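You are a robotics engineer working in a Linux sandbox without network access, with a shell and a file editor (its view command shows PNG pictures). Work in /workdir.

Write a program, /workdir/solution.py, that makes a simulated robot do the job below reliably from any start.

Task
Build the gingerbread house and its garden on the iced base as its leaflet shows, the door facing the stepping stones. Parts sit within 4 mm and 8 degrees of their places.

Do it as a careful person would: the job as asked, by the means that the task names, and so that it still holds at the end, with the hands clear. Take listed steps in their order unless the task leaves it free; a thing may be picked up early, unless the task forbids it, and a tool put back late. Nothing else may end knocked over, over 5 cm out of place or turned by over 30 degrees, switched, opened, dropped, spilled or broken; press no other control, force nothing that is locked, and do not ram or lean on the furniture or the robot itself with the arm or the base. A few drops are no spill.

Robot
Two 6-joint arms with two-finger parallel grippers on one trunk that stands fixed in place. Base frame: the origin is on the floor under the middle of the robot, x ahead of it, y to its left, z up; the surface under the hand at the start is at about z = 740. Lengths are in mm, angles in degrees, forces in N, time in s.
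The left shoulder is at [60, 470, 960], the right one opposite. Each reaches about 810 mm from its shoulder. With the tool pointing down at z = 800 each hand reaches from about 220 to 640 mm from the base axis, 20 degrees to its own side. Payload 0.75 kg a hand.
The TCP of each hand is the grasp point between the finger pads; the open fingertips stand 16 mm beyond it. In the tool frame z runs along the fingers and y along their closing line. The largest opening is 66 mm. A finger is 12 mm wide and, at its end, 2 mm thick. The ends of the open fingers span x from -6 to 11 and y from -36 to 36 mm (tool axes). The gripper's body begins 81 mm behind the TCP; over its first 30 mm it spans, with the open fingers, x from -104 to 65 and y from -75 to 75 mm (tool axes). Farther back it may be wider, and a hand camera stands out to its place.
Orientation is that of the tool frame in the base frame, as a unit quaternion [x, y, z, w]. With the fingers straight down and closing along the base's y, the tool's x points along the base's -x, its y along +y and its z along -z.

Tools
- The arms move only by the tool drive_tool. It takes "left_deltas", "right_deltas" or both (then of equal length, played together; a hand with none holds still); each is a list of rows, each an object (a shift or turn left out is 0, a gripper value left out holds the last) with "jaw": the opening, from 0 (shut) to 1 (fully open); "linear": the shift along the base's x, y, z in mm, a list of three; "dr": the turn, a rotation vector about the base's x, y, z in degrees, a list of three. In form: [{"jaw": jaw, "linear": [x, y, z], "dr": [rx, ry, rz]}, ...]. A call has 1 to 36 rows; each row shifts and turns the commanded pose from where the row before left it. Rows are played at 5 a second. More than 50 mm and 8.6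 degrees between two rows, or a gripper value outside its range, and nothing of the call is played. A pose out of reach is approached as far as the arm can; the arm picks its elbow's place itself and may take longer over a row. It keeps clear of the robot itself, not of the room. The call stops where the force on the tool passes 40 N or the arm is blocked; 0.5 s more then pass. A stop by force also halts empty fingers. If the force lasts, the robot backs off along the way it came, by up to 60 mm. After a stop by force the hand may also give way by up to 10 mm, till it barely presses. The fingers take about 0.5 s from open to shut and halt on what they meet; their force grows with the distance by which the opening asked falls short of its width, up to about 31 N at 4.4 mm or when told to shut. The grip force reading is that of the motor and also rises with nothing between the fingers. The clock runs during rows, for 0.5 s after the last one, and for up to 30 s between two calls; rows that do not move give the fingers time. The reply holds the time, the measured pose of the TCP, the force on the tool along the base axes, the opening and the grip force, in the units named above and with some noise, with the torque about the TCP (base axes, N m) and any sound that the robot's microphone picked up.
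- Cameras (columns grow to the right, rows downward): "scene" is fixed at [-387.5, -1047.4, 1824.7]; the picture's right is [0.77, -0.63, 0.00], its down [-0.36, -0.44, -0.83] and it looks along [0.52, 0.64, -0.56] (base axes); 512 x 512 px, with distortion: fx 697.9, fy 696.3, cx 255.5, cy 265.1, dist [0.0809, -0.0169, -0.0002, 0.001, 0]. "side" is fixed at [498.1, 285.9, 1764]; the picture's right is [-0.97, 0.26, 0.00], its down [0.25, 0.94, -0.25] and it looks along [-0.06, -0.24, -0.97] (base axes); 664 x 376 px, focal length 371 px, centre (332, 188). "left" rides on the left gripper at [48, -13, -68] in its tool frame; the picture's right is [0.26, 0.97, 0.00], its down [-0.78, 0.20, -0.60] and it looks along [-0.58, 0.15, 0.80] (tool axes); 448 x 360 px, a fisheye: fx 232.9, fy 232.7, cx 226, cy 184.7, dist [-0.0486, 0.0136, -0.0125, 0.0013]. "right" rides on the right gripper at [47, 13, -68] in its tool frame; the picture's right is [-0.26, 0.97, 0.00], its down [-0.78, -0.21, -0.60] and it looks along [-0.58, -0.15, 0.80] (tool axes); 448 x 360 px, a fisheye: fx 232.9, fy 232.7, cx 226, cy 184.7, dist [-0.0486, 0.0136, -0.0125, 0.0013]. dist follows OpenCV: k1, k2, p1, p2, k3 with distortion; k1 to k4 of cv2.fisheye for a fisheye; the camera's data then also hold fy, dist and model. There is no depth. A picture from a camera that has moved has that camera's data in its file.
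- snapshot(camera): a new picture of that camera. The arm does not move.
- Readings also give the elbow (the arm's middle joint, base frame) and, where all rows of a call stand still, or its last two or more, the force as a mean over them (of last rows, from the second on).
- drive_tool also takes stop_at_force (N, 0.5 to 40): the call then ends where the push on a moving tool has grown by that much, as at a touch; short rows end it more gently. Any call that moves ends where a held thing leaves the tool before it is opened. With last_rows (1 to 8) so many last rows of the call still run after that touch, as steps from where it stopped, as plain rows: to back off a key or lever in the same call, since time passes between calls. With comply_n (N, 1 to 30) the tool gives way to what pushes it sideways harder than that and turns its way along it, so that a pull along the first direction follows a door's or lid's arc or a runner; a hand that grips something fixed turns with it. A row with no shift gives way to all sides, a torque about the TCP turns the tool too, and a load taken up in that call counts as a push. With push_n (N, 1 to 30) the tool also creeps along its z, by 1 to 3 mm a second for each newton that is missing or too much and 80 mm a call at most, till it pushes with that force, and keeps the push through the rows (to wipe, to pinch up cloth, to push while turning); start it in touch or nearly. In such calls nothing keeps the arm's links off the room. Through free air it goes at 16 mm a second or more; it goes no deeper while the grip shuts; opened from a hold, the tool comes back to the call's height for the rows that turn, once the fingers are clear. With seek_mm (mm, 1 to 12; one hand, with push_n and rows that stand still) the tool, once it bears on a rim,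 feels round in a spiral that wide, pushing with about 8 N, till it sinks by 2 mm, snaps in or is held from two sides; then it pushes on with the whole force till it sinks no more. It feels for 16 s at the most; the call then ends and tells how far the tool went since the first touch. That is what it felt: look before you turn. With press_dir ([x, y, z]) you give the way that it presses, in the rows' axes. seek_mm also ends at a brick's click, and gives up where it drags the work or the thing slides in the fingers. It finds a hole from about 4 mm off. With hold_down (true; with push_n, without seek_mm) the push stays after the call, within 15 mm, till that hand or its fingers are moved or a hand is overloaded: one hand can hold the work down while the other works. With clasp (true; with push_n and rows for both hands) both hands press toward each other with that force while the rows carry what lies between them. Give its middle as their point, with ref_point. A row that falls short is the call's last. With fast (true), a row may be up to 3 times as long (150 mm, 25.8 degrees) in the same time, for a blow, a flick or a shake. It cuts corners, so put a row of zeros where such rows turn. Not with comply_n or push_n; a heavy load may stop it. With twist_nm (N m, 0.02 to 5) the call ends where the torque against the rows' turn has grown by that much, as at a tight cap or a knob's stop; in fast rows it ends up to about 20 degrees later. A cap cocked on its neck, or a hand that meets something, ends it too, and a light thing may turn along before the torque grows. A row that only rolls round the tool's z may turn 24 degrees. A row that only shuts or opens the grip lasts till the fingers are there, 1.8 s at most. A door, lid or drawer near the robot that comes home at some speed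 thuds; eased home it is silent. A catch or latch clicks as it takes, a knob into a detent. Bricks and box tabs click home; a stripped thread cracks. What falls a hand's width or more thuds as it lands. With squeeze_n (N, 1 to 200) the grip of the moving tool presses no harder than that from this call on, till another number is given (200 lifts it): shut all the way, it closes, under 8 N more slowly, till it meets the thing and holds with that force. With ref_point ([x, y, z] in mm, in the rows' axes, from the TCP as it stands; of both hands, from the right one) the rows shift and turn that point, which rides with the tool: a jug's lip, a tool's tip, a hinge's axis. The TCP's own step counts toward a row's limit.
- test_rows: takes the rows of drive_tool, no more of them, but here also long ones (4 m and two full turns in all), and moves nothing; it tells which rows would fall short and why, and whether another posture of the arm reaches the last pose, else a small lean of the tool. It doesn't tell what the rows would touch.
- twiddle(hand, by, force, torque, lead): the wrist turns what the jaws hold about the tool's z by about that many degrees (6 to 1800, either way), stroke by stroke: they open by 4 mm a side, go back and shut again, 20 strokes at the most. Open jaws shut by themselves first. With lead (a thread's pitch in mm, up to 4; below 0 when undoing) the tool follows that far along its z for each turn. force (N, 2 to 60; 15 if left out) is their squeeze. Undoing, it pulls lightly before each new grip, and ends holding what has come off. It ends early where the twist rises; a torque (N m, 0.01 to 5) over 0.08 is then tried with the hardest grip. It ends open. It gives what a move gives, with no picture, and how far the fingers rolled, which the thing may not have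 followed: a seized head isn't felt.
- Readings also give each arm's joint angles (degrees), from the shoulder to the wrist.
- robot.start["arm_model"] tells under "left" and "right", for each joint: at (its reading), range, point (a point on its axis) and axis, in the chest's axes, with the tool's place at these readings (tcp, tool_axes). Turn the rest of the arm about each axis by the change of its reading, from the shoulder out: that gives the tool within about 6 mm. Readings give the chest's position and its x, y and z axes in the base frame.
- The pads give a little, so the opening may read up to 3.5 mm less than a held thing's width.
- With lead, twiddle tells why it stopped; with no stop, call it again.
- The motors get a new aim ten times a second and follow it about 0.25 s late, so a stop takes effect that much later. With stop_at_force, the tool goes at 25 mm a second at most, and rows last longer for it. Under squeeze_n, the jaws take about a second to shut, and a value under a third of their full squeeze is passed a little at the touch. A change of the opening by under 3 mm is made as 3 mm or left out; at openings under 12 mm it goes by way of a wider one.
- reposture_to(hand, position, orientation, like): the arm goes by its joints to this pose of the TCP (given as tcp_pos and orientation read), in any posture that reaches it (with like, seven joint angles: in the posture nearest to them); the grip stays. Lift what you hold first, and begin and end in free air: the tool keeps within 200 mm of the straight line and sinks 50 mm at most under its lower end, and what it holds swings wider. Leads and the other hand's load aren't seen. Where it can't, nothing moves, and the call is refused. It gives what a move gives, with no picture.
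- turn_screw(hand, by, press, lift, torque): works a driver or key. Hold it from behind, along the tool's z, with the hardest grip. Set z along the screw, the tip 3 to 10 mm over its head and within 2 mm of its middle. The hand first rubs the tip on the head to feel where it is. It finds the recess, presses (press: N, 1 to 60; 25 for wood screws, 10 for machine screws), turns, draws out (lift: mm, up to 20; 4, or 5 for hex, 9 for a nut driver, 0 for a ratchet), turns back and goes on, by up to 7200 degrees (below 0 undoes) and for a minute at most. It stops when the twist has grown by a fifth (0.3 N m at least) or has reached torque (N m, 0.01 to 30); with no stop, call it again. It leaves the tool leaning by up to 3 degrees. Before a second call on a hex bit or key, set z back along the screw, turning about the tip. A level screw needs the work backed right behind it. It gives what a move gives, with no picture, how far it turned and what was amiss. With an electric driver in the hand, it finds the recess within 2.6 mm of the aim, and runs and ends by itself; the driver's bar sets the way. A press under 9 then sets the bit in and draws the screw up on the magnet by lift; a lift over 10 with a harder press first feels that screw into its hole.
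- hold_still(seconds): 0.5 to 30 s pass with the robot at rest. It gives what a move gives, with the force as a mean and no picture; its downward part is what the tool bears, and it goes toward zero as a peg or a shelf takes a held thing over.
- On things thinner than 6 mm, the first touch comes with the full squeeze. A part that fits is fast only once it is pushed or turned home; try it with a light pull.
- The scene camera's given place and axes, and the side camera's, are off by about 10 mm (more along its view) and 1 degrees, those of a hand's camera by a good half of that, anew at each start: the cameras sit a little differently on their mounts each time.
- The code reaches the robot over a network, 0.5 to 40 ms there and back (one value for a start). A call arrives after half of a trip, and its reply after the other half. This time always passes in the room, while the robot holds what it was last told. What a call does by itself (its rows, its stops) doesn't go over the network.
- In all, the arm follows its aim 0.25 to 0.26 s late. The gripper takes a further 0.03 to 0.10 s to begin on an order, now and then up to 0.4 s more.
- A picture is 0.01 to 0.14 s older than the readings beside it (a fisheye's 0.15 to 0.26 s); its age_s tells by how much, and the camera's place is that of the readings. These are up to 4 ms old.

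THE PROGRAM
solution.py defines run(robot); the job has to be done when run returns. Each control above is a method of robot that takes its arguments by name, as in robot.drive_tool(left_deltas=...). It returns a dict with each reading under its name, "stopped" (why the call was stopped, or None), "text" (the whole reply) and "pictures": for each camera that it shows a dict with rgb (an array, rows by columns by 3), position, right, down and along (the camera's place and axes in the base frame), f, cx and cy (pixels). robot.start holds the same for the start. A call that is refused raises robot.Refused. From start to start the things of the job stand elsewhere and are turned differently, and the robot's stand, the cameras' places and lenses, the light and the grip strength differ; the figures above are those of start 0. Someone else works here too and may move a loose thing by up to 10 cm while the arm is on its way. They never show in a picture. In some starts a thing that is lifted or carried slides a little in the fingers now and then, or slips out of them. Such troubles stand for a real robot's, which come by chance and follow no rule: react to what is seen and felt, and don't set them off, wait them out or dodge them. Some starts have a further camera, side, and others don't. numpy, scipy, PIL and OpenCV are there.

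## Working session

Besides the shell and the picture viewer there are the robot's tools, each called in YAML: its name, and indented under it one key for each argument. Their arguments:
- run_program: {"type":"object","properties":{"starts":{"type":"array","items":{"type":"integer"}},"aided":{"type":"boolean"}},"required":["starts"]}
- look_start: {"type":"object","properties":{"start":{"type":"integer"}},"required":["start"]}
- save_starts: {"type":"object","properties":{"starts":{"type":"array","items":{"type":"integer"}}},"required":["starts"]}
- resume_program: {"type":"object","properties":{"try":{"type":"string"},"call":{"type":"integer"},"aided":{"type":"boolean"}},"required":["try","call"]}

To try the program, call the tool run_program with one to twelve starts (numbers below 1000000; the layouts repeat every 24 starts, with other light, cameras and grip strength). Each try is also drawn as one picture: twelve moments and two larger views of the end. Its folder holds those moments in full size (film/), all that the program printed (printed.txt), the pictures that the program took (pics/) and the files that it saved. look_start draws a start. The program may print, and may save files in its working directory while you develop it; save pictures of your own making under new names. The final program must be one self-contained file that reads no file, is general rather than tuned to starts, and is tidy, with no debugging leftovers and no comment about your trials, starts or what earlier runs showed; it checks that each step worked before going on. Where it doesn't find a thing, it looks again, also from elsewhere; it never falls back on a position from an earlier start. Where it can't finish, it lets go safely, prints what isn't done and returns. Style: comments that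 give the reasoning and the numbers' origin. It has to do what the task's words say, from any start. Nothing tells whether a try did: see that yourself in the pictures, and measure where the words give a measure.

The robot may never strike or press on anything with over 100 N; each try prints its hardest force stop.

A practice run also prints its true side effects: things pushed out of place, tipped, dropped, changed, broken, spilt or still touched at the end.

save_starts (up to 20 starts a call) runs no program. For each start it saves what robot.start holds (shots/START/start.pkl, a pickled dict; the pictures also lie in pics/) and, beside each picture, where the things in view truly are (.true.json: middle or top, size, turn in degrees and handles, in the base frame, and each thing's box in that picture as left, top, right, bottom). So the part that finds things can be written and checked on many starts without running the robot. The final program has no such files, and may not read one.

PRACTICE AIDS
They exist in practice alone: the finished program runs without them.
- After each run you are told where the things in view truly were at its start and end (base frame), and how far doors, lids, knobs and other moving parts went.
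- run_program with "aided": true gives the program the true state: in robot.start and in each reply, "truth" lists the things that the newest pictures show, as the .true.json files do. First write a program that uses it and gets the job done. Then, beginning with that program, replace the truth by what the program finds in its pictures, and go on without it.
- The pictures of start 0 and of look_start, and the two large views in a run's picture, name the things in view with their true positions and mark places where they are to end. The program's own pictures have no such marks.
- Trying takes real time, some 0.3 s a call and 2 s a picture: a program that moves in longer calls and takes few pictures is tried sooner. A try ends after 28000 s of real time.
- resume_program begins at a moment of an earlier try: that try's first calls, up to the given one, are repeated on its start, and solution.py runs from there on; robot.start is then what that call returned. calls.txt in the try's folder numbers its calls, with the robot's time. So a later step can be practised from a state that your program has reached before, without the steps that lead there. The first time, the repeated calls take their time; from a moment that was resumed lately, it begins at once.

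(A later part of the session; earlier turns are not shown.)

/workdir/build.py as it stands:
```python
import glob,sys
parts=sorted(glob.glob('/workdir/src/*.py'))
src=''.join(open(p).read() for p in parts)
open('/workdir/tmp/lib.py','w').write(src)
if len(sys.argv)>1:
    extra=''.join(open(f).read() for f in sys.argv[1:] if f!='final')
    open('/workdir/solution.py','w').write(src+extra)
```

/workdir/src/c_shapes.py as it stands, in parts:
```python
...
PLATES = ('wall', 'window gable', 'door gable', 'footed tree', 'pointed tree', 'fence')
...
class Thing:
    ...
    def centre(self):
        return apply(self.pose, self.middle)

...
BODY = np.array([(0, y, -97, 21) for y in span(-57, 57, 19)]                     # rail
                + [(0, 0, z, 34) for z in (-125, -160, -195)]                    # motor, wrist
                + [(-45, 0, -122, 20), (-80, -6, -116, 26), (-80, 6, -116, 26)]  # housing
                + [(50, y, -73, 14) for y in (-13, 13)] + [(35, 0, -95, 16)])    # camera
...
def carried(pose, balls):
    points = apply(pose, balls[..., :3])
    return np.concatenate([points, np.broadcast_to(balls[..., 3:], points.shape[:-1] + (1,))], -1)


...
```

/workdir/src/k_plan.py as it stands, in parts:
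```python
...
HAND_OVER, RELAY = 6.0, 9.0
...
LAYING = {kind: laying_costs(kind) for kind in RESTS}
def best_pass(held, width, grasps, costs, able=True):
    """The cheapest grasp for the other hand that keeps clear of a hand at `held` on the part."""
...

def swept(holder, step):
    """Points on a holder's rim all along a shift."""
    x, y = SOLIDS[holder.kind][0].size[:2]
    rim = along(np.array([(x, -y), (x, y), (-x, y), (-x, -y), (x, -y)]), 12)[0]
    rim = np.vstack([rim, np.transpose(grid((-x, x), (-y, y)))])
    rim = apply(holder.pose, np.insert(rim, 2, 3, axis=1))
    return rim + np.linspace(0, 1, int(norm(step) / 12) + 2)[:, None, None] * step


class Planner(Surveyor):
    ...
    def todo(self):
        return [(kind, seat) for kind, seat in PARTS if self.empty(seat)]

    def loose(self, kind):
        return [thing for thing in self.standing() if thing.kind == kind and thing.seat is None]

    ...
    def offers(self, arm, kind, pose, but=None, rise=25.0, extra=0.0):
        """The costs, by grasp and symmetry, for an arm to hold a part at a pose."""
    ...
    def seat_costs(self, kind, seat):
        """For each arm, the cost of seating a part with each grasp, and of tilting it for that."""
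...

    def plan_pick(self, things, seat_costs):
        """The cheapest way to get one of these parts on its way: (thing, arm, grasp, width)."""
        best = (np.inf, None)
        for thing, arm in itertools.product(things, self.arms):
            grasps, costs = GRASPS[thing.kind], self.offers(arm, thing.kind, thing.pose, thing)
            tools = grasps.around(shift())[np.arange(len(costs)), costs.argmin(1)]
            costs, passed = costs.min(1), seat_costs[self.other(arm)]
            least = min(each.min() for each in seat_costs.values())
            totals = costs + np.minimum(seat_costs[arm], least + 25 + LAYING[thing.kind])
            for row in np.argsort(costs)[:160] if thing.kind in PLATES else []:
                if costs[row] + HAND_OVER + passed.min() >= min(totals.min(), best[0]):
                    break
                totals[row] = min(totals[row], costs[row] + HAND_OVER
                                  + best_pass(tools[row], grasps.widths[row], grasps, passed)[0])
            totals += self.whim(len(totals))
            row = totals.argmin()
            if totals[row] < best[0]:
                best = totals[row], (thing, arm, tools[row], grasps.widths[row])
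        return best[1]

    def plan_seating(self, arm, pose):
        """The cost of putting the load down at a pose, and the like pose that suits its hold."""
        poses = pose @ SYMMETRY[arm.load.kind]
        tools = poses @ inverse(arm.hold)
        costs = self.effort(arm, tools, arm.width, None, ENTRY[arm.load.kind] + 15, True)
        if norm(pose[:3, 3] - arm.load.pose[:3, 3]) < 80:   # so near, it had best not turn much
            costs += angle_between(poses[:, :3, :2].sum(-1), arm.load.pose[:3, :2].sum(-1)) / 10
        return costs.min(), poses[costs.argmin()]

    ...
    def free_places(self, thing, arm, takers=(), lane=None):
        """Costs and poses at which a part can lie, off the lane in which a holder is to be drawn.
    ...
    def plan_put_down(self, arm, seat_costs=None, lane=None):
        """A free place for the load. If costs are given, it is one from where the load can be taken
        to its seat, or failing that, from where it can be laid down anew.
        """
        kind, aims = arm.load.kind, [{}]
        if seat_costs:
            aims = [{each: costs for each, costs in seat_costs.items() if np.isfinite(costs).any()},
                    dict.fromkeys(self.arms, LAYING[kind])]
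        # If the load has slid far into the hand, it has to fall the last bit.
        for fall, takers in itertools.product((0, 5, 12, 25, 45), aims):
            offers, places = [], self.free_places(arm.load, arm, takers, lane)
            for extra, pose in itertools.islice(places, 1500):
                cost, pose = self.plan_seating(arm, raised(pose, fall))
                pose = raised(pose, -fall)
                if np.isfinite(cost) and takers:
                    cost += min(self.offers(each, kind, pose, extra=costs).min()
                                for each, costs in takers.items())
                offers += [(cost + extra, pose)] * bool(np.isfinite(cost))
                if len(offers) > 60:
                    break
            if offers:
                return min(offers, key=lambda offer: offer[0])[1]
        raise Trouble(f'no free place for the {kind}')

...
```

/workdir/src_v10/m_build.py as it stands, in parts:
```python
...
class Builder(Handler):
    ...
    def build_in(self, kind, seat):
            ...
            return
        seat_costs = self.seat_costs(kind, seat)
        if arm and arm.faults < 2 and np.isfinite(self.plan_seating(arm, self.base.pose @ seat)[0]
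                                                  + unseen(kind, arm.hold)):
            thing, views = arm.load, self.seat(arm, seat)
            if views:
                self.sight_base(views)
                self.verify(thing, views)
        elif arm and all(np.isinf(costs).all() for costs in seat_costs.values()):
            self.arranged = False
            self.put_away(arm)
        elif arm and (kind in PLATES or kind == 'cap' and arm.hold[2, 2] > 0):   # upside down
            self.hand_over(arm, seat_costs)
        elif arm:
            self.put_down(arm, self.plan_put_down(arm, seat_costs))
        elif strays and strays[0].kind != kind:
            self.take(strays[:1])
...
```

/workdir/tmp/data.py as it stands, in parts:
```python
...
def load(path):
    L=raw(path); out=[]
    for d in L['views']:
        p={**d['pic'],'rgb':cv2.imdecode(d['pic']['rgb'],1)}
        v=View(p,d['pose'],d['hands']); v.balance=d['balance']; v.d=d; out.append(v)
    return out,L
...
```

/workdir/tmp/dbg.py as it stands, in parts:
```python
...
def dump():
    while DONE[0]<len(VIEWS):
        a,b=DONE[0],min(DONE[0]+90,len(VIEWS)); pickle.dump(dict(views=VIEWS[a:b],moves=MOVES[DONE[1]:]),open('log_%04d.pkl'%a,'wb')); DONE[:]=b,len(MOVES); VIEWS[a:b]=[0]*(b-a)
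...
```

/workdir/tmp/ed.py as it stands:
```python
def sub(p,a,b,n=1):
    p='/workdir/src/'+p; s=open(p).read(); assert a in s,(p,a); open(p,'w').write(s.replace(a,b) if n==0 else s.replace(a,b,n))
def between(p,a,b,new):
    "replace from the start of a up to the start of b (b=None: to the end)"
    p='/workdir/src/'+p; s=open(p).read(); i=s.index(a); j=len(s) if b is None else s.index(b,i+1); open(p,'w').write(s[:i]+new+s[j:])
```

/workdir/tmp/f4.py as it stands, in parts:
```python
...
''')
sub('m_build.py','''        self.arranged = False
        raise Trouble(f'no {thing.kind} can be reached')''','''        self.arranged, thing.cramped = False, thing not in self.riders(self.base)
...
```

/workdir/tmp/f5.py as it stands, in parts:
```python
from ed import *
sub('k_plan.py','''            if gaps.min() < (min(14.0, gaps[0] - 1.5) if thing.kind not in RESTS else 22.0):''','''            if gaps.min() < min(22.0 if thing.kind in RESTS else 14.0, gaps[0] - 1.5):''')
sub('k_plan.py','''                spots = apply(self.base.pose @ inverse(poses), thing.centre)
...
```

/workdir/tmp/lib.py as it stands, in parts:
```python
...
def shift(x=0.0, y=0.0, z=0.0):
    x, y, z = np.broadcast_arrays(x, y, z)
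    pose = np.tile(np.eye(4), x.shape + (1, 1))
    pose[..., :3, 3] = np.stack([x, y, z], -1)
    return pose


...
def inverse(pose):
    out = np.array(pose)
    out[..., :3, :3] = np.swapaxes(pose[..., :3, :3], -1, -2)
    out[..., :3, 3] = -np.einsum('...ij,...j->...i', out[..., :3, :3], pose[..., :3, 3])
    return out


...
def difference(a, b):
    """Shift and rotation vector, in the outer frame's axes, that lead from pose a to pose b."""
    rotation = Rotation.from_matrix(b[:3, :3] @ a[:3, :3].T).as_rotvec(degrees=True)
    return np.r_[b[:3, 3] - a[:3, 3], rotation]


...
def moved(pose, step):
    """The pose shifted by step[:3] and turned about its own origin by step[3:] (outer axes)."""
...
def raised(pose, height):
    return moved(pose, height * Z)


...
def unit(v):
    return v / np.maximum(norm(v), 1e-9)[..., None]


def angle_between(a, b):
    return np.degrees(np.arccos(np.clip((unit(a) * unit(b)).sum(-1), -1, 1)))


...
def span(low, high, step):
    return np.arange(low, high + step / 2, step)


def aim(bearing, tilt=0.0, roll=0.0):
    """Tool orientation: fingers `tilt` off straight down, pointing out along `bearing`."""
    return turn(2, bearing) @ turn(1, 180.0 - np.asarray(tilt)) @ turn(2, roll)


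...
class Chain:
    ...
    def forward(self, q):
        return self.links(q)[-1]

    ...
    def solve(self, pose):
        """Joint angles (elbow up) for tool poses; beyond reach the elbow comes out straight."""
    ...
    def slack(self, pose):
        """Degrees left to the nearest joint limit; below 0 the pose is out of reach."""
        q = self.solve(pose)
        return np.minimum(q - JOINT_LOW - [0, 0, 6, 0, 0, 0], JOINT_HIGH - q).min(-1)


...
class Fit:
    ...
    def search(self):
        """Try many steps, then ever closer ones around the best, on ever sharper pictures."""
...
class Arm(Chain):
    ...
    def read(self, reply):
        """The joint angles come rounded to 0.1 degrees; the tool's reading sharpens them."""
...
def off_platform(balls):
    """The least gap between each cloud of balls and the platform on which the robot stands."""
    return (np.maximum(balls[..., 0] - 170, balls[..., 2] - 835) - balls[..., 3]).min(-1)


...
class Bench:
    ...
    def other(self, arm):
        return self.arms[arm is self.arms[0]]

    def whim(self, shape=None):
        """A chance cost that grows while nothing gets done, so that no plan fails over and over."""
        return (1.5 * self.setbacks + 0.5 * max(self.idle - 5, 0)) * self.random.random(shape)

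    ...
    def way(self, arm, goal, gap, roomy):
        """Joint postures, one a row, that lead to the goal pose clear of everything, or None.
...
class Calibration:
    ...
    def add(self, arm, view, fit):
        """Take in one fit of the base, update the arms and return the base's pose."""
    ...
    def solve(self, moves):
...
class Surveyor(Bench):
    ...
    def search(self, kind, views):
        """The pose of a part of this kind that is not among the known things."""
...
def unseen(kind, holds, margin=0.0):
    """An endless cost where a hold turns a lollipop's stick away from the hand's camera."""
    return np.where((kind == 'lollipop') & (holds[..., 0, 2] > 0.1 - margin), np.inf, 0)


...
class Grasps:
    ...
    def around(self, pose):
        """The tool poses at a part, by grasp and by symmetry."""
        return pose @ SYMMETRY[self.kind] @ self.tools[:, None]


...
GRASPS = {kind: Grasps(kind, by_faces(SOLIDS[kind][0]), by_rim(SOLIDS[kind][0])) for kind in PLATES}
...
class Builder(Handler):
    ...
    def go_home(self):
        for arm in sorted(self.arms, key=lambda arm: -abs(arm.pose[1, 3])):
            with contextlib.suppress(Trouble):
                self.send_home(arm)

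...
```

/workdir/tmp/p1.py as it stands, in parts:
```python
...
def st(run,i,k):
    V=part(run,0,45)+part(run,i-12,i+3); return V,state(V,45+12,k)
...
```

```bash
cd /workdir/tmp; python3 - <<'E'
from ed import *
between('k_plan.py','    def plan_pick(','    def plan_seating(','''    def taking_cost(self, thing, pose, takers):
        """The least cost of taking a part up from a pose, with what each taker's grasps add."""
        return min(self.offers(arm, thing.kind, pose, thing, extra=costs).min()
                   for arm, costs in takers.items())

    def relay_costs(self, thing, arm, seat_costs):
        """For each grasp: the cost of laying a part down with it, and of seating it from there."""
        takers, totals = able_arms(seat_costs), np.full(len(LAYING[thing.kind]), np.inf)
        for cost, pose in itertools.islice(self.free_places(thing, arm, takers), 0, 500, 7):
            cost += self.taking_cost(thing, pose, takers)
            if cost < totals.min() + 2:
                laying = self.offers(arm, thing.kind, pose, thing, extra=LAYING[thing.kind])
                totals = np.minimum(totals, cost + laying.min(1))
        return totals

    def plan_pick(self, things, seat_costs):
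        """The cheapest way to get one of these parts on its way: (thing, arm, grasp, width)."""
        best, least = (np.inf, None), min(each.min() for each in seat_costs.values())
        ways = [(self.offers(arm, thing.kind, thing.pose, thing), thing, arm)
                for thing, arm in itertools.product(things, self.arms)]
        ways.sort(key=lambda way: np.min(way[0].min(1) + seat_costs[way[2]]))
        for costs, thing, arm in ways:
            grasps, passed = GRASPS[thing.kind], seat_costs[self.other(arm)]
            tools = grasps.around(shift())[np.arange(len(costs)), costs.argmin(1)]
            costs, detour = costs.min(1), least + 25 + LAYING[thing.kind]
            if (thing.kind not in PLATES and np.min(costs + detour)
                    < min(np.min(costs + seat_costs[arm]), best[0])):
                detour = np.minimum(self.relay_costs(thing, arm, seat_costs) + 22, detour + 40)
            totals = costs + np.minimum(seat_costs[arm], detour)
            for row in np.argsort(costs)[:160] if thing.kind in PLATES else []:
                if costs[row] + HAND_OVER + passed.min() >= min(totals.min(), best[0]):
                    break
                totals[row] = min(totals[row], costs[row] + HAND_OVER
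                                  + best_pass(tools[row], grasps.widths[row], grasps, passed)[0])
            totals += self.whim(len(totals))
            row = totals.argmin()
            if totals[row] < best[0]:
                best = totals[row], (thing, arm, tools[row], grasps.widths[row])
        return best[1]

''')
sub('k_plan.py','''def swept(''','''def able_arms(seat_costs):
    """Those of the arms' costs that are not endless for every grasp."""
    return {arm: costs for arm, costs in seat_costs.items() if np.isfinite(costs).any()}


def swept(''')
sub('k_plan.py','''            aims = [{each: costs for each, costs in seat_costs.items() if np.isfinite(costs).any()},
                    dict.fromkeys(self.arms, LAYING[kind])]
''','''            aims = [able_arms(seat_costs), dict.fromkeys(self.arms, LAYING[kind])]
''')
sub('k_plan.py','''                    cost += min(self.offers(each, kind, pose, extra=costs).min()
                                for each, costs in takers.items())
''','''                    cost += self.taking_cost(arm.load, pose, takers)
''')
sub('m_build.py','''        elif arm and all(np.isinf(costs).all() for costs in seat_costs.values()):''','''        elif arm and not able_arms(seat_costs):''')
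E
cd ..; python3 build.py; cd tmp; cat > r11.py <<'E'
from p1 import *
import re
def picks(run,kind):
    L=open('../runs/%s/note.txt'%run).read().split('\n'); L=[l for l in L if re.search(r'\] (pick|put_down|inspect|verify)',l)]
    return [int(re.match(r'\[ *\d+ +\d+ +(\d+)',L[j-2]).group(1)) for j,l in enumerate(L) if 'put_down' in l and kind in L[j-1] and 'pick True' in L[j-1] and any('SEATED' in x for x in L[:j])]
for run,kind in [a.split(':') for a in sys.argv[1:]]:
  run=glob.glob('../runs/*_start'+run)[0][8:]; k=int(run[-3:])
  for i in picks(run,kind)[:1]:
    V,b=st(run,i,k); b.right_end=min(b.right_end,-420)
    kind,seat=b.todo()[0]; sc=b.seat_costs(kind,seat)
    print(k,i,kind,{a.name:c.min().round(1) for a,c in sc.items()},[t.centre.round() for t in b.loose(kind)])
    for n in range(4):
        t0=time.time(); t,a,g,w=b.plan_pick(b.loose(kind),sc); T=t.pose@g
        print('   pick',a.name,T[:3,3].round(),'tilt %.0f slack %.0f plat %.0f, %.1fs'%(angle_between(T[:3,2],-Z),a.slack(T),S.off_platform(S.carried(T,S.BODY)),time.time()-t0),end=' ')
        a.load,a.hold,a.grasp,a.width=t,inverse(g),g,w; a.reading=a.solve(S.raised(T,24))-a.zero
        c=b.plan_seating(a,b.base.pose@seat)[0]+S.unseen(kind,a.hold)
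        if np.isfinite(c): print('seat',c.round(1)); break
        t.pose=b.plan_put_down(a,sc); T=t.pose@g; a.load=None; print('put',t.centre.round(),'tilt %.0f slack %.0f'%(angle_between(T[:3,2],-Z),a.slack(T)),flush=True)
E
(python3 r11.py 168:lollipop 169:stem 167:lollipop 139:stem 144:lollipop > a.txt &  python3 r11.py 147:lollipop 136:lollipop 169:roof 172:stem 150:stem > b.txt; wait); cat a.txt b.txt
```

```text
168 228 lollipop {'left': np.float64(0.6), 'right': np.float64(inf)} [array([ 545., -281.,  747.]), array([ 388., -203.,  775.])]
   pick right [ 566. -290.  763.] tilt 3 slack 20 plat 327, 29.7s put [285. -90. 748.] tilt 0 slack 31
   pick left [286. -63. 761.] tilt 20 slack 20 plat 40, 4.0s seat 2.2
169 230 stem {'left': np.float64(2.0), 'right': np.float64(8.5)} [array([ 421., -167.,  748.])]
   pick right [ 416. -164.  759.] tilt 3 slack 28 plat 151, 9.6s put [ 335. -140.  749.] tilt 1 slack 35
   pick left [ 329. -133.  759.] tilt 49 slack 9 plat 30, 0.2s seat 2.1
167 232 lollipop {'left': np.float64(0.7), 'right': np.float64(1.1)} [array([ 340., -260.,  747.])]
   pick right [ 354. -232.  758.] tilt 49 slack 12 plat 163, 0.9s seat 8.5
139 262 stem {'left': np.float64(4.0), 'right': np.float64(1.9)} [array([ 537., -243.,  748.])]
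   pick right [ 536. -256.  755.] tilt 40 slack 21 plat 287, 15.7s put [ 485. -142.  762.] tilt 60 slack 6
   pick right [ 486. -141.  774.] tilt 10 slack 25 plat 243, 0.3s seat 1.5
144 270 lollipop {'left': np.float64(0.6), 'right': np.float64(inf)} [array([ 545., -282.,  746.]), array([ 388., -203.,  775.])]
   pick right [ 565. -291.  763.] tilt 6 slack 21 plat 323, 18.4s put [ 285. -115.  748.] tilt 0 slack 34
   pick left [285. -88. 761.] tilt 20 slack 16 plat 37, 4.5s seat 1.6
147 208 lollipop {'left': np.float64(0.5), 'right': np.float64(inf)} [array([ 363., -132.,  748.]), array([ 283., -284.,  748.])]
   pick right [ 299. -299.  763.] tilt 1 slack 23 plat 66, 44.6s put [ 285. -115.  748.] tilt 0 slack 34
   pick left [291. -89. 760.] tilt 24 slack 19 plat 36, 1.9s seat 1.5
136 258 lollipop {'left': np.float64(1.1), 'right': np.float64(0.5)} [array([ 585., -348.,  747.])]
   pick right [ 557. -355.  759.] tilt 36 slack 4 plat 235, 0.6s seat 3.4
169 143 roof {'left': np.float64(0.9), 'right': np.float64(1.8)} [array([ 770., -269.,  756.])]
   pick right [ 761. -268.  764.] tilt 50 slack 0 plat 419, 4.3s put [ 535. -340.  756.] tilt 50 slack 30
   pick right [ 528. -332.  766.] tilt 50 slack 26 plat 184, 0.1s seat 2.2
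172 220 stem {'left': np.float64(2.3), 'right': np.float64(inf)} [array([ 694., -298.,  759.])]
   pick right [ 690. -301.  769.] tilt 50 slack 13 plat 380, 4.3s put [485.  10. 762.] tilt 50 slack 15
   pick left [484.  12. 774.] tilt 30 slack 19 plat 218, 0.2s seat 2.7
150 226 stem {'left': np.float64(2.1), 'right': np.float64(2.7)} [array([207.,   3., 749.])]
   pick right [208.   3. 759.] tilt 15 slack 23 plat 31, 30.0s put [ 510. -365.  749.] tilt 14 slack 33
   pick right [ 508. -372.  757.] tilt 49 slack 28 plat 238, 16.0s put [ 385. -115.  762.] tilt 50 slack 32
   pick right [ 386. -114.  774.] tilt 10 slack 33 plat 141, 0.4s seat 2.3
```

```bash
cd /workdir/tmp; python3 - <<'E'
from ed import *
between('k_plan.py','    def relay_costs(','    def plan_pick(','''    def relay_costs(self, thing, arm, picking, seat_costs):
        """For each grasp that picks a part well: the cost of laying it down and seating it then."""
        takers, totals = able_arms(seat_costs), np.full(len(picking), np.inf)
        laying = LAYING[thing.kind]
        laying = np.where(picking + laying < np.min(picking + laying) + 8, laying, np.inf)
        for cost, pose in itertools.islice(self.free_places(thing, arm, takers), 0, 500, 7):
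            cost += self.taking_cost(thing, pose, takers)
            if cost < totals.min() + 2:
                totals = np.minimum(totals, cost + self.offers(arm, thing.kind, pose, thing,
                                                               extra=laying).min(1))
        return totals

''')
sub('k_plan.py','self.relay_costs(thing, arm, seat_costs) + 22','self.relay_costs(thing, arm, costs, seat_costs) + 22')
E
cd ..; python3 build.py; cd tmp; sed -i "s/^    kind,seat=b.todo/    if os.environ.get('ONLY'): b.things=[t for t in b.things if t.kind!='lollipop' or t.centre[2]>760]\n&/; s/^import re/import re,os/" r11.py; (ONLY=1 python3 r11.py 168:lollipop 144:lollipop > a.txt &  python3 r11.py 147:lollipop 150:stem 168:lollipop > b.txt; wait); cat a.txt b.txt
```

```text
168 228 lollipop {'left': np.float64(0.6), 'right': np.float64(inf)} [array([ 388., -203.,  775.])]
   pick right [ 387. -202.  803.] tilt 61 slack 30 plat 38, 16.2s put [285. -90. 748.] tilt 0 slack 31
   pick left [286. -63. 761.] tilt 20 slack 20 plat 40, 1.2s seat 2.2
144 270 lollipop {'left': np.float64(0.6), 'right': np.float64(inf)} [array([ 388., -203.,  775.])]
   pick right [ 387. -203.  804.] tilt 52 slack 39 plat 56, 17.3s put [ 285. -115.  748.] tilt 10 slack 29
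   pick left [285. -88. 761.] tilt 20 slack 16 plat 37, 1.3s seat 1.6
147 208 lollipop {'left': np.float64(0.5), 'right': np.float64(inf)} [array([ 363., -132.,  748.]), array([ 283., -284.,  748.])]
   pick right [ 299. -299.  763.] tilt 1 slack 23 plat 66, 21.4s put [ 285. -115.  748.] tilt 0 slack 34
   pick left [291. -89. 760.] tilt 24 slack 19 plat 36, 1.9s seat 1.5
150 226 stem {'left': np.float64(2.1), 'right': np.float64(2.7)} [array([207.,   3., 749.])]
   pick right [208.   3. 759.] tilt 15 slack 23 plat 31, 9.7s put [ 510. -365.  749.] tilt 14 slack 33
   pick right [ 508. -372.  757.] tilt 49 slack 28 plat 238, 6.2s put [ 385. -115.  762.] tilt 50 slack 32
   pick right [ 386. -114.  774.] tilt 10 slack 33 plat 141, 0.5s seat 2.3
168 228 lollipop {'left': np.float64(0.6), 'right': np.float64(inf)} [array([ 545., -281.,  747.]), array([ 388., -203.,  775.])]
   pick right [ 566. -290.  763.] tilt 3 slack 20 plat 327, 20.7s put [285. -90. 748.] tilt 0 slack 31
   pick left [286. -63. 761.] tilt 20 slack 20 plat 40, 4.2s seat 2.2
```

```bash
cd /workdir/tmp; (python3 fake2.py 0 1 2 3 4 5 6 7 8 9 10 11 > a.txt 2>&1 &  python3 fake2.py 12 13 14 15 16 17 18 19 20 21 22 23 > b.txt 2>&1; wait); cat a.txt b.txt | sed -E 's/\[ +/[/g; s/ +/ /g; s/\.//g'
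```

```text
Still running in the background as job /tmp/bash_jobs.1000/7a69a422e03c (pid 16846).
```

```bash
cd /workdir/tmp; cat /tmp/bash_jobs.1000/7a69a422e03c/rc 2>/dev/null; ps aux | grep fake2 | head -3; cat a.txt b.txt | sed -E 's/\[ +/[/g; s/ +/ /g; s/\.//g'
```

```text
0
agent    17180  0.0  0.0   4320  2676 ?        S    12:31   0:00 grep fake2
0 base [-120 0] wall:L>L2 wall:L>L1 wind:L>L2 door:L>L1 roof:R>R2 roof:R_ roof:R>R2 cand:R>R2 foot:L>L1 foot:L>L0 poin:L~>R3 poin:L~>R2 stem:R>R7 loll:L>L1 loll:R_ loll:L>L2 cap:R>R3 fenc:L>L3 fenc:L>L1 fenc:L>L1 | 1034 s sim, 96 cpu
1 loll:R_ stem:R_ base [-180 0] wall:L>L1 wall:L>L1 wind:L>L1 door:L>L1 roof:R>R2 roof:R_ roof:R>R2 cand:R>R2 foot:L>L1 foot:L>L0 poin:L~>R4 poin:L~>R4 stem:R>R10 loll:L>L2 loll:R_ loll:L>L2 cap:R>R3 fenc:L>L3 fenc:L>L1 fenc:L>L1 | 1108 s sim, 107 cpu
2 stem:L_ base [-140 -20] wall:L>L2 wall:L>L1 wind:L>L0 door:L>L1 roof:R>R2 roof:R>R0 cand:R>R1 foot:L>L0 foot:L>L0 poin:L~~>L1 poin:L~~>L2 stem:L>L2 loll:R>R2 loll:R>R4 cap:R>R7 fenc:L~>R2 fenc:L>L2 fenc:L>L1 | 1061 s sim, 52 cpu
3 base [-80 -20] wall:L>L1 wall:L>L1 wind:L>L1 door:L>L1 roof:R>R1 roof:R>R2 cand:R>R2 foot:L>L1 foot:L>L0 poin:L~>R3 poin:L~>R2 stem:R>R6 loll:R_ loll:L>L2 loll:R_ loll:L>L2 cap:R>R2 fenc:L>L2 fenc:L>L1 fenc:L>L1 | 988 s sim, 140 cpu
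4 loll:R_ base [-180 0] wall:L>L1 wall:L>L1 wind:L>L0 door:L>L1 roof:R>R1 roof:R>R0 cand:R>R1 foot:L>L0 foot:L>L0 poin:L~~>L1 poin:L~~>L2 stem:R_ stem:L>L3 loll:R>R2 loll:R>R4 cap:R>R7 fenc:L~>R2 fenc:L>L2 fenc:L>L1 | 1076 s sim, 68 cpu
5 loll:L_ loll:L_ base [-180 40] wall:L>L0 wall:L>L1 wind:L>L0 door:L>L0 roof:R>R2 roof:R_ roof:L>L0 cand:R>R5 foot:L>L3 foot:L>L1 poin:L~>R5 poin:L~>R12 stem:R>R3 loll:L>L1 loll:R>R3 cap:R>R2 fenc:L>L2 fenc:L>L1 fenc:L>L1 | 1088 s sim, 66 cpu
6 stem:L_ base [-140 60] wall:L>L0 wall:L>L1 wind:L>L1 door:L>L0 roof:R>R1 roof:R_ roof:L>L1 cand:R>R4 foot:L>L4 foot:L>L1 poin:L~>R4 poin:L~>R14 stem:L>L2 loll:L>L2 loll:R>R3 cap:R>R2 fenc:L>L1 fenc:L>L1 fenc:L>L1 | 1033 s sim, 61 cpu
7 rack [-100 0] base [-180 20] wall:L>L1 wall:L>L1 wind:L>L0 door:L>L2 roof:R>R2 roof:R>R1 cand:R>R2 foot:L>L1 foot:L>L7 poin:L~~>L2 poin:L~>R6 stem:R>R3 loll:R>R1 loll:R>R2 cap:R>R2 fenc:L~>R3 fenc:L~>R4 fenc:L~>R2 rack [100 0] | 1116 s sim, 54 cpu
8 rack [-120 0] roof:R_ loll:R_ base [-180 0] wall:L>L2 wall:L>L5 wind:L>L2 door:L>L1 roof:R>R0 roof:R>R2 cand:R>R2 foot:L~>R1 foot:R>R1 poin:L~>R1 poin:L~>R4 stem:R>R2 loll:R>R2 loll:R>R1 cap:R>R1 fenc:L>L3 fenc:L>L4 fenc:R>R2 rack [120 -0] | 1098 s sim, 74 cpu
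9 rack [-100 0] base [-80 0] wall:L>L2 wall:L>L2 wind:L>L4 door:L>L1 roof:R>R1 roof:R_ roof:R>R1 cand:R>R2 foot:L>L2 foot:L>L1 poin:L~>R3 poin:L~>R6 stem:R>R5 loll:R_ loll:L>L2 loll:R>R6 cap:R>R2 fenc:L>L5 fenc:L>L1 fenc:L>L1 rack [100 0] | 1048 s sim, 121 cpu
10 loll:L_ base [-200 40] wall:L>L1 wall:L>L2 wind:L>L1 door:L>L1 roof:R>R1 roof:R_ roof:R>R1 cand:R>R1 foot:L~>R2 foot:L>L2 poin:L~>R1 poin:L~>R2 stem:R>R2 loll:L>L3 loll:R_ loll:R>R8 cap:R>R1 fenc:L>L2 fenc:L>L4 fenc:L>L5 | 1049 s sim, 99 cpu
11 loll:R_ roof:R_ base [-200 20] wall:L>L1 wall:L>L1 wind:L>L0 door:L>L1 roof:R>R1 roof:R>R2 cand:R>R1 foot:L>L2 foot:L>L4 poin:L~>R6 poin:L~>R2 stem:R>R2 loll:R>R2 loll:R_ loll:R>R1 cap:R>R2 fenc:L>L4 fenc:L~>R6 fenc:L~>R1 | 1130 s sim, 159 cpu
12 rack [-140 0] loll:L_ base [-200 0] wall:L>L0 wall:L>L1 wind:L>L1 door:L>L1 roof:R>R1 roof:R_ roof:R>R3 cand:R>R2 foot:L~>R1 foot:L>L4 poin:L~>R1 poin:L~>R1 stem:R>R2 loll:R>R2 loll:L_ loll:L>L1 cap:R>R1 fenc:L>L2 fenc:L>L2 fenc:L>L2 rack [140 -0] | 1208 s sim, 106 cpu
13 rack [-120 0] loll:R_ base [-160 20] wall:L>L3 wall:L>L1 wind:L~>R1 door:L>L2 roof:R>R0 roof:R>R1 cand:R>R1 foot:L>L4 foot:L>L1 poin:L~>R3 poin:L~>R2 stem:R>R3 loll:R_ loll:L>L2 loll:R_ loll:R>R7 cap:R>R2 fenc:L>L6 fenc:L>L2 fenc:L>L1 rack [120 0] | 1107 s sim, 101 cpu
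14 roof:R_ base [-220 0] wall:L>L0 wall:L>L1 wind:L>L0 door:L>L0 roof:R>R1 roof:R_ roof:L>L1 cand:R>R2 foot:L>L4 foot:L>L2 poin:L~>R1 poin:L~>R5 stem:R>R2 loll:R>R5 loll:R_ loll:R>R5 cap:R>R1 fenc:L>L2 fenc:L>L3 fenc:L>L3 | 1027 s sim, 95 cpu
15 base [-180 80] wall:L>L3 wall:L>L1 wind:L>L3 door:L>L1 roof:R>R1 roof:R_ roof:R>R2 cand:R>R1 foot:L>L1 foot:L>L1 poin:L~>R10 poin:L~>R15 stem:R>R5 loll:R_ loll:L>L2 loll:R>R7 cap:R>R3 fenc:L>L5 fenc:L>L10 fenc:L>L1 | 1027 s sim, 118 cpu
16 rack [-140 0] base [-40 20] loll:R_ base [-60 0] wall:L~>R5 wall:L~>R2 wind:L~>R5 door:L~>R2 roof:R>R2 roof:R_ roof:L>L3 cand:R>R3 foot:R>R3 foot:L~>R1 poin:L~>R2 poin:L~>R2 stem:R>R2 loll:R>R3 loll:R>R2 cap:R>R1 fenc:L>L2 fenc:R>R3 fenc:R>R2 rack [140 0] | 1262 s sim, 62 cpu
17 loll:R_ base [-220 0] wall:L>L0 wall:L>L1 wind:L>L0 door:L>L0 roof:R>R1 roof:R>R4 cand:R>R2 foot:L>L4 foot:L>L3 poin:L~>R1 poin:L~>R3 stem:R>R2 loll:R_ loll:R>R7 loll:R_ loll:R>R4 cap:R>R1 fenc:L>L2 fenc:L>L3 fenc:L>L3 | 1051 s sim, 102 cpu
18 rack [-100 0] base [-20 20] wall:R>R2 wall:R>R2 wind:L~>R3 door:L~>R1 roof:R>R1 roof:R>R3 cand:R>R3 foot:R>R2 foot:R>R1 poin:L~>R2 poin:L~>R4 stem:R>R2 loll:L>L2 loll:R_ loll:R>R1 cap:R>R1 fenc:L>L3 fenc:R>R2 fenc:R>R1 rack [100 0] | 1071 s sim, 80 cpu
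19 loll:R_ loll:R_ base [-220 20] wall:L>L1 wall:L>L2 wind:L>L1 door:L>L1 roof:R>R0 roof:R_ roof:R>R1 cand:R>R2 foot:L~>R1 foot:L>L4 poin:L~>R1 poin:L~>R2 stem:R>R1 loll:R_ loll:R>R7 loll:R>R6 cap:R>R1 fenc:L>L2 fenc:L>L4 fenc:L>L5 | 1103 s sim, 115 cpu
20 base [-180 40] wall:L>L1 wall:L>L1 wind:L>L0 door:L>L1 roof:R>R2 roof:R>R1 cand:R>R1 foot:L>L3 foot:L>L3 poin:L~>R5 poin:L~>R2 stem:R>R2 loll:R>R1 loll:R>R1 cap:R>R1 fenc:L>L4 fenc:L~>R2 fenc:L~>R1 | 972 s sim, 52 cpu
21 rack [-60 0] loll:R_ base [-220 40] wall:L>L0 wall:L>L1 wind:L>L0 door:L>L0 roof:R>R1 roof:R_ roof:L>L0 cand:R>R3 foot:L>L3 foot:L>L1 poin:L~>R2 poin:L~>R4 stem:R>R2 loll:R_ loll:L>L2 loll:R>R11 cap:R>R1 fenc:L>L2 fenc:L>L2 fenc:L>L2 rack [60 0] | 1137 s sim, 118 cpu
22 loll:L_ loll:R_ base [-160 20] wall:L>L0 wall:L>L1 wind:L>L0 door:L>L0 roof:R>R2 roof:R_ roof:L>L2 cand:R>R6 foot:L>L3 foot:L>L2 poin:L~>R5 poin:L~>R2 stem:R>R3 loll:R>R5 loll:R_ loll:R>R2 cap:R>R2 fenc:L>L2 fenc:L>L1 fenc:L>L1 | 1111 s sim, 166 cpu
23 roof:L_ loll:L_ base [-240 40] wall:L>L0 wall:L>L1 wind:L>L1 door:L>L0 roof:R>R1 roof:L>L1 cand:R>R2 foot:L~>R2 foot:L>L2 poin:L~>R1 poin:L~>R2 stem:R>R2 loll:L>L2 loll:R>R8 cap:R>R1 fenc:L>L2 fenc:L>L3 fenc:L>L3 | 1036 s sim, 73 cpu
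```

```bash
cd /workdir; cat build.py; cat > tmp/probe.py <<'E'
def run(robot):
    b=Builder(robot); b.go_home()
    def test(arm,poses):
        rows=[]; last=arm.order
        for p in poses:
            s=difference(last,p); rows.append({'linear':s[:3].tolist(),'dr':s[3:].tolist()}); last=p
        return robot.test_rows(**{arm.name+'_deltas':rows})
    L=b.arms[0]
    for q in ([67,57,64,57,29,82],[66,47,84,83,18,-99]):
        P=L.forward(q); r=test(L,[raised(P,60)]+[P@shift(z=d) for d in span(0,60,6)])
        print(P[:3,3].round(),[k for k in r if k not in robot.start]); print(r['text'])
E
python3 build.py tmp/probe.py
```

```text
import glob,sys
parts=sorted(glob.glob('/workdir/src/*.py'))
src=''.join(open(p).read() for p in parts)
open('/workdir/tmp/lib.py','w').write(src)
if len(sys.argv)>1:
    extra=''.join(open(f).read() for f in sys.argv[1:] if f!='final')
    open('/workdir/solution.py','w').write(src+extra)
```

run_program:
  starts: [168]
  aided: true

```text
start 168: the program ran to its end; ended at 17 s after 6 calls; force stops 0; side effects: none; picture: runs/040_start168/film.png
truly, at the start (base frame, mm): iced base middle [505.0, 56.0, 749.0], turned 179.0 degrees; side wall middle [463.0, 319.0, 775.0], turned -86.0 degrees; footed tree half middle [378.0, 357.0, 779.0], turned -86.0 degrees; pointed tree half middle [385.0, 268.0, 782.0], turned -86.0 degrees; side wall middle [504.0, 322.0, 775.0], turned -86.0 degrees; footed tree half middle [426.0, 271.0, 779.0], turned -86.0 degrees; pointed tree half middle [419.0, 361.0, 782.0], turned -86.0 degrees; door gable middle [586.0, 329.0, 791.0], turned -86.0 degrees; window gable middle [545.0, 325.0, 791.0], turned -86.0 degrees; chocolate fence middle [336.0, 375.0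, 764.0], turned -86.0 degrees; chocolate fence middle [341.0, 309.0, 764.0], turned -86.0 degrees; chocolate fence middle [346.0, 244.0, 764.0], turned -86.0 degrees; lollipop middle [394.0, -201.0, 776.0], turned -178.0 degrees; roof panel middle [557.0, -132.0, 755.0], turned -6.0 degrees; lollipop middle [552.0, -277.0, 747.0], turned 61.0 degrees; roof panel middle [700.0, -283.0, 755.0], turned -146.0 degrees
truly, at the end (base frame, mm): iced base middle [505.0, 56.0, 749.0], turned 179.0 degrees; side wall middle [463.0, 319.0, 775.0], turned -86.0 degrees; footed tree half middle [378.0, 357.0, 779.0], turned -86.0 degrees; pointed tree half middle [385.0, 268.0, 782.0], turned -86.0 degrees; side wall middle [504.0, 322.0, 775.0], turned -86.0 degrees; footed tree half middle [426.0, 271.0, 779.0], turned -86.0 degrees; pointed tree half middle [419.0, 361.0, 782.0], turned -86.0 degrees; door gable middle [586.0, 329.0, 791.0], turned -86.0 degrees; window gable middle [545.0, 325.0, 791.0], turned -86.0 degrees; chocolate fence middle [336.0, 375.0, 764.0], turned -86.0 degrees; chocolate fence middle [341.0, 309.0, 764.0], turned -86.0 degrees; chocolate fence middle [346.0, 244.0, 764.0], turned -86.0 degrees; lollipop middle [394.0, -201.0, 776.0], turned -178.0 degrees; roof panel middle [557.0, -132.0, 755.0], turned -6.0 degrees; lollipop middle [552.0, -277.0, 747.0], turned 61.0 degrees; roof panel middle [700.0, -283.0, 755.0], turned -146.0 degrees
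[ 245. -173.  784.] ['left hand would fall short']
left hand would fall short: row 8, 9, 10, 11, 12 (row 8: the arm would meet the robot's body; short by 8.0 mm and 0.0 degrees; no clear posture reaches the last pose from here)
[ 258. -126.  794.] ['every row is in reach']
every row is in reach
```

```bash
cd /workdir; cat > tmp/probe.py <<'E'
import pickle,re
def run(robot):
    b=Builder(robot); b.go_home(); rg=np.random.default_rng(1); out=[]
    def test(arm,poses):
        rows=[]; last=arm.order
        for p in poses:
            s=difference(last,p); rows.append({'linear':s[:3].tolist(),'dr':s[3:].tolist()}); last=p
        return robot.test_rows(**{arm.name+'_deltas':rows})
    while len(out)<500:
        arm=b.arms[len(out)%2]
        P=shift(rg.uniform(215,340),arm.sign*rg.uniform(-300,220),rg.uniform(755,800))@aim(arm.sign*rg.uniform(20,130),rg.uniform(0,60),rg.uniform(0,360))
        if not 35<off_platform(carried(P,BODY))<45: continue
        way=-X if rg.random()<.7 else -Z
        poses=np.array([moved(P,d*way) for d in span(0,60,2)])
        if arm.slack(poses).min()<2 or arm.slack(raised(P,60))<2: continue
        try: t=test(arm,[raised(P,60),*poses])['text']
        except robot.Refused as e: t='REFUSED '+str(e)
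        out.append((arm.name,poses,t))
    pickle.dump(out,open('probe.pkl','wb'))
E
python3 build.py tmp/probe.py
```

```text
(no output)
```

run_program:
  starts: [168]
  aided: true

```text
start 168: the program ran to its end; ended at 31 s after 504 calls; force stops 0; side effects: none; picture: runs/041_start168/film.png
truly, at the start (base frame, mm): iced base middle [505.0, 56.0, 749.0], turned 179.0 degrees; side wall middle [463.0, 319.0, 775.0], turned -86.0 degrees; footed tree half middle [378.0, 357.0, 779.0], turned -86.0 degrees; pointed tree half middle [385.0, 268.0, 782.0], turned -86.0 degrees; side wall middle [504.0, 322.0, 775.0], turned -86.0 degrees; footed tree half middle [426.0, 271.0, 779.0], turned -86.0 degrees; pointed tree half middle [419.0, 361.0, 782.0], turned -86.0 degrees; door gable middle [586.0, 329.0, 791.0], turned -86.0 degrees; window gable middle [545.0, 325.0, 791.0], turned -86.0 degrees; chocolate fence middle [336.0, 375.0, 764.0], turned -86.0 degrees; chocolate fence middle [341.0, 309.0, 764.0], turned -86.0 degrees; chocolate fence middle [346.0, 244.0, 764.0], turned -86.0 degrees; lollipop middle [394.0, -201.0, 776.0], turned -178.0 degrees; roof panel middle [557.0, -132.0, 755.0], turned -6.0 degrees; lollipop middle [552.0, -277.0, 747.0], turned 61.0 degrees; roof panel middle [700.0, -283.0, 755.0], turned -146.0 degrees
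truly, at the end (base frame, mm): iced base middle [505.0, 56.0, 749.0], turned 179.0 degrees; side wall middle [463.0, 319.0, 775.0], turned -86.0 degrees; footed tree half middle [378.0, 357.0, 779.0], turned -86.0 degrees; pointed tree half middle [385.0, 268.0, 782.0], turned -86.0 degrees; side wall middle [504.0, 322.0, 775.0], turned -86.0 degrees; footed tree half middle [426.0, 271.0, 779.0], turned -86.0 degrees; pointed tree half middle [419.0, 361.0, 782.0], turned -86.0 degrees; door gable middle [586.0, 329.0, 791.0], turned -86.0 degrees; window gable middle [545.0, 325.0, 791.0], turned -86.0 degrees; chocolate fence middle [336.0, 375.0, 764.0], turned -86.0 degrees; chocolate fence middle [341.0, 309.0, 764.0], turned -86.0 degrees; chocolate fence middle [346.0, 244.0, 764.0], turned -86.0 degrees; lollipop middle [394.0, -201.0, 776.0], turned -178.0 degrees; roof panel middle [557.0, -132.0, 755.0], turned -6.0 degrees; lollipop middle [552.0, -277.0, 747.0], turned 61.0 degrees; roof panel middle [700.0, -283.0, 755.0], turned -146.0 degrees
```

```bash
cd /workdir/tmp; cat > r12.py <<'E'
import pickle,re,collections,numpy as np,lib as S
np.set_printoptions(precision=2,suppress=True,linewidth=170)
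D=pickle.load(open('../runs/041_start168/probe.pkl','rb'))
print(collections.Counter(re.sub(r'[\d., ]+',' ',t)[:110] for _,_,t in D).most_common(6))
R=[];F=[]
for name,poses,t in D:
    m=re.search(r"\(row (\d+): the arm would meet the robot's body; short by ([\d.]+)",t)
    if 'every row' in t: F.append((name,poses[-1]))
    elif m and int(m.group(1))>2:
        i=int(m.group(1))-2; way=S.unit(poses[1,:3,3]-poses[0,:3,3]); R.append((name,S.moved(poses[i],-min(float(m.group(2)),4)*way),way))
if __name__=='__main__':
  print(len(R),len(F))
  def near(P):
    b=S.carried(P,S.BODY); g=np.maximum(b[:,0]-170,b[:,2]-835)-b[:,3]; return g.min(),g.argmin(),b[g.argmin(),:3]
  G=np.array([[near(P)[0],near(P)[1],*near(P)[2]] for _,P,_ in R])
  print('stall gap pct',np.percentile(G[:,0],[0,5,25,50,75,95,100]))
  for i in np.unique(G[:,1]): g=G[G[:,1]==i]; print('ball',S.BODY[int(i)],len(g),np.percentile(g[:,0],[0,25,50,75,100]))
  for lo in range(-300,300,50):
    g=G[(G[:,3]>=lo)&(G[:,3]<lo+50)]; f=[near(P)[0] for _,P in F if lo<=near(P)[2][1]<lo+50]
    if len(g) or f: print('y',lo,len(g),np.percentile(g[:,0],[0,25,50,75,100]) if len(g) else '','free',len(f),np.min(f).round() if f else '')
  for lo in range(770,900,15):
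    g=G[(G[:,4]>=lo)&(G[:,4]<lo+15)]
    if len(g): print('z',lo,len(g),np.percentile(g[:,0],[0,25,50,75,100]))
E
python3 r12.py
```

```text
[('every row is in reach', 177), ("right hand would fall short: row (row : the arm would meet the robot's body; short by mm and degrees; no clear", 143), ("left hand would fall short: row (row : the arm would meet the robot's body; short by mm and degrees; no clear ", 142), ('left hand would fall short: row (row : joint at its end ( is at the shoulder); short by mm and degrees; no cle', 14), ('right hand would fall short: row (row : joint at its end ( is at the shoulder); short by mm and degrees; no cl', 12), ('right hand would fall short: row (row : joint at its end ( is at the shoulder); short by mm and degrees; anoth', 6)]
283 177
stall gap pct [-12.84  -4.27   6.02  11.98  21.67  35.77  40.06]
ball [  0. -57. -97.  21.] 67 [ 3.08  9.14 12.76 20.42 40.02]
ball [  0. -38. -97.  21.] 3 [ 7.18 14.53 21.88 30.74 39.6 ]
ball [  0. -19. -97.  21.] 6 [27.22 29.71 35.44 36.69 38.29]
ball [  0.   0. -97.  21.] 7 [26.02 28.45 35.78 36.78 40.06]
ball [  0.  19. -97.  21.] 4 [31.76 33.57 34.27 34.7  35.68]
ball [  0.  38. -97.  21.] 7 [12.83 20.72 22.59 31.65 36.61]
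ball [  0.  57. -97.  21.] 67 [ 2.13  8.51 12.29 18.11 39.14]
ball [   0.    0. -125.   34.] 2 [11.55 13.95 16.34 18.74 21.14]
ball [ -80.   -6. -116.   26.] 14 [-4.38 -1.48  6.24 13.96 28.55]
ball [ -80.    6. -116.   26.] 18 [-5.25  0.53  3.46 16.02 30.09]
ball [ 50. -13. -73.  14.] 48 [-9.71  3.19  9.65 18.08 37.68]
ball [ 50.  13. -73.  14.] 40 [-12.84  -0.9    5.86  16.74  33.16]
y -300 8 [-0.43  6.45 10.32 16.58 22.3 ] free 6 -9.0
y -250 16 [-7.19  6.34 10.04 18.79 40.02] free 12 -6.0
y -200 18 [-9.53  7.98 14.9  26.24 36.82] free 8 -4.0
y -150 12 [-0.77 10.37 14.33 19.07 30.95] free 14 -18.0
y -100 32 [-2.52  8.01 10.3  23.95 40.06] free 24 -12.0
y -50 32 [-9.12  4.98  9.35 14.16 37.32] free 23 -11.0
y 0 32 [-9.71  3.35  9.71 20.47 36.99] free 20 2.0
y 50 28 [-7.3   4.14 10.49 21.21 37.68] free 17 -8.0
y 100 26 [-4.78  3.07 10.8  22.3  38.29] free 12 0.0
y 150 17 [-12.84  15.09  20.09  29.69  39.6 ] free 5 16.0
y 200 11 [-4.59  9.16 15.9  21.83 31.55] free 11 -1.0
y 250 21 [-6.59  7.18 16.09 26.11 35.68] free 14 -1.0
z 770 1 [12.57 12.57 12.57 12.57 12.57]
z 785 1 [0.21 0.21 0.21 0.21 0.21]
z 800 9 [ 3.68  7.5  11.53 15.87 17.87]
z 815 28 [-9.53  6.43  9.05 11.99 20.89]
z 830 56 [-12.84  -0.71   6.73  13.51  31.56]
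z 845 68 [-5.25  3.25  7.44 12.87 30.09]
z 860 63 [ 0.25  9.3  12.83 22.1  37.68]
z 875 39 [19.3  21.72 26.37 29.29 36.24]
z 890 18 [21.14 35.71 36.38 38.05 40.06]
```

```bash
cd /workdir/tmp; cat > r13.py <<'E'
from r12 import *
from scipy.optimize import least_squares
P=np.array([r[1] for r in R]); Q=np.array([f[1] for f in F])
def gap(P,balls,X,Z):
    b=S.carried(P,balls); dx,dz=b[...,0]-X,b[...,2]-Z
    return (np.where((dx>0)&(dz>0),np.hypot(dx,dz),np.maximum(dx,dz))-b[...,3]).min(-1)
models={
 'axis2':([-100,70,-200,50,170,835],lambda p:(np.array([(0,0,z,r) for z,r in zip(np.linspace(p[0],p[2],6),np.linspace(p[1],p[3],6))]),p[4],p[5])),
 'axis3':([-60,50,-110,70,-200,50,170,835],lambda p:(np.array([(0,0,p[0],p[1]),(0,0,p[2],p[3]),(0,0,p[4],p[5])]),p[6],p[7])),
 'rail':([57,-97,30,-125,50,-195,45,-80,-116,30,50,-73,20,170,835],lambda p:(np.array([(0,y*p[0],p[1],p[2]) for y in (-1,-.5,0,.5,1)]+[(0,0,z,r) for z,r in zip(np.linspace(p[3],p[5],4),np.linspace(p[4],p[6],4))]+[(p[7],0,p[8],p[9]),(p[10],0,p[11],p[12])]),p[13],p[14])),
}
for n,(p0,f) in models.items():
    res=lambda p:np.r_[gap(P,*f(p)),np.minimum(gap(Q,*f(p)),0),0.01*(p-np.array(p0))]
    s=least_squares(res,np.array(p0,float),loss='soft_l1',f_scale=2); e=gap(P,*f(s.x))
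    print(n,s.x.round(),np.percentile(e,[0,2,10,50,90,98,100]),np.percentile(gap(Q,*f(s.x)),[0,2,10]))
E
python3 r13.py
```

```text
[('every row is in reach', 177), ("right hand would fall short: row (row : the arm would meet the robot's body; short by mm and degrees; no clear", 143), ("left hand would fall short: row (row : the arm would meet the robot's body; short by mm and degrees; no clear ", 142), ('left hand would fall short: row (row : joint at its end ( is at the shoulder); short by mm and degrees; no cle', 14), ('right hand would fall short: row (row : joint at its end ( is at the shoulder); short by mm and degrees; no cl', 12), ('right hand would fall short: row (row : joint at its end ( is at the shoulder); short by mm and degrees; anoth', 6)]
axis2 [ -42.  -38. -125.  -15.  274.  871.] [-25.3  -14.99  -9.17   0.93   6.74  16.47  25.79] [-29.26 -15.24  -4.73]
axis3 [ -51.  -23.  -96.   -8. -221.    1.  261.  864.] [-25.52 -17.13  -8.88   0.94   6.48  20.83  30.91] [-30.05 -14.81  -5.72]
rail [  40.  -66.   44. -148.   67. -195.   45.  -94. -124.   36.   61.  -89.   15.  169.  832.] [-13.65  -9.18  -4.45   0.17   5.23   9.65  14.03] [-7.37 -2.47  0.26]
```

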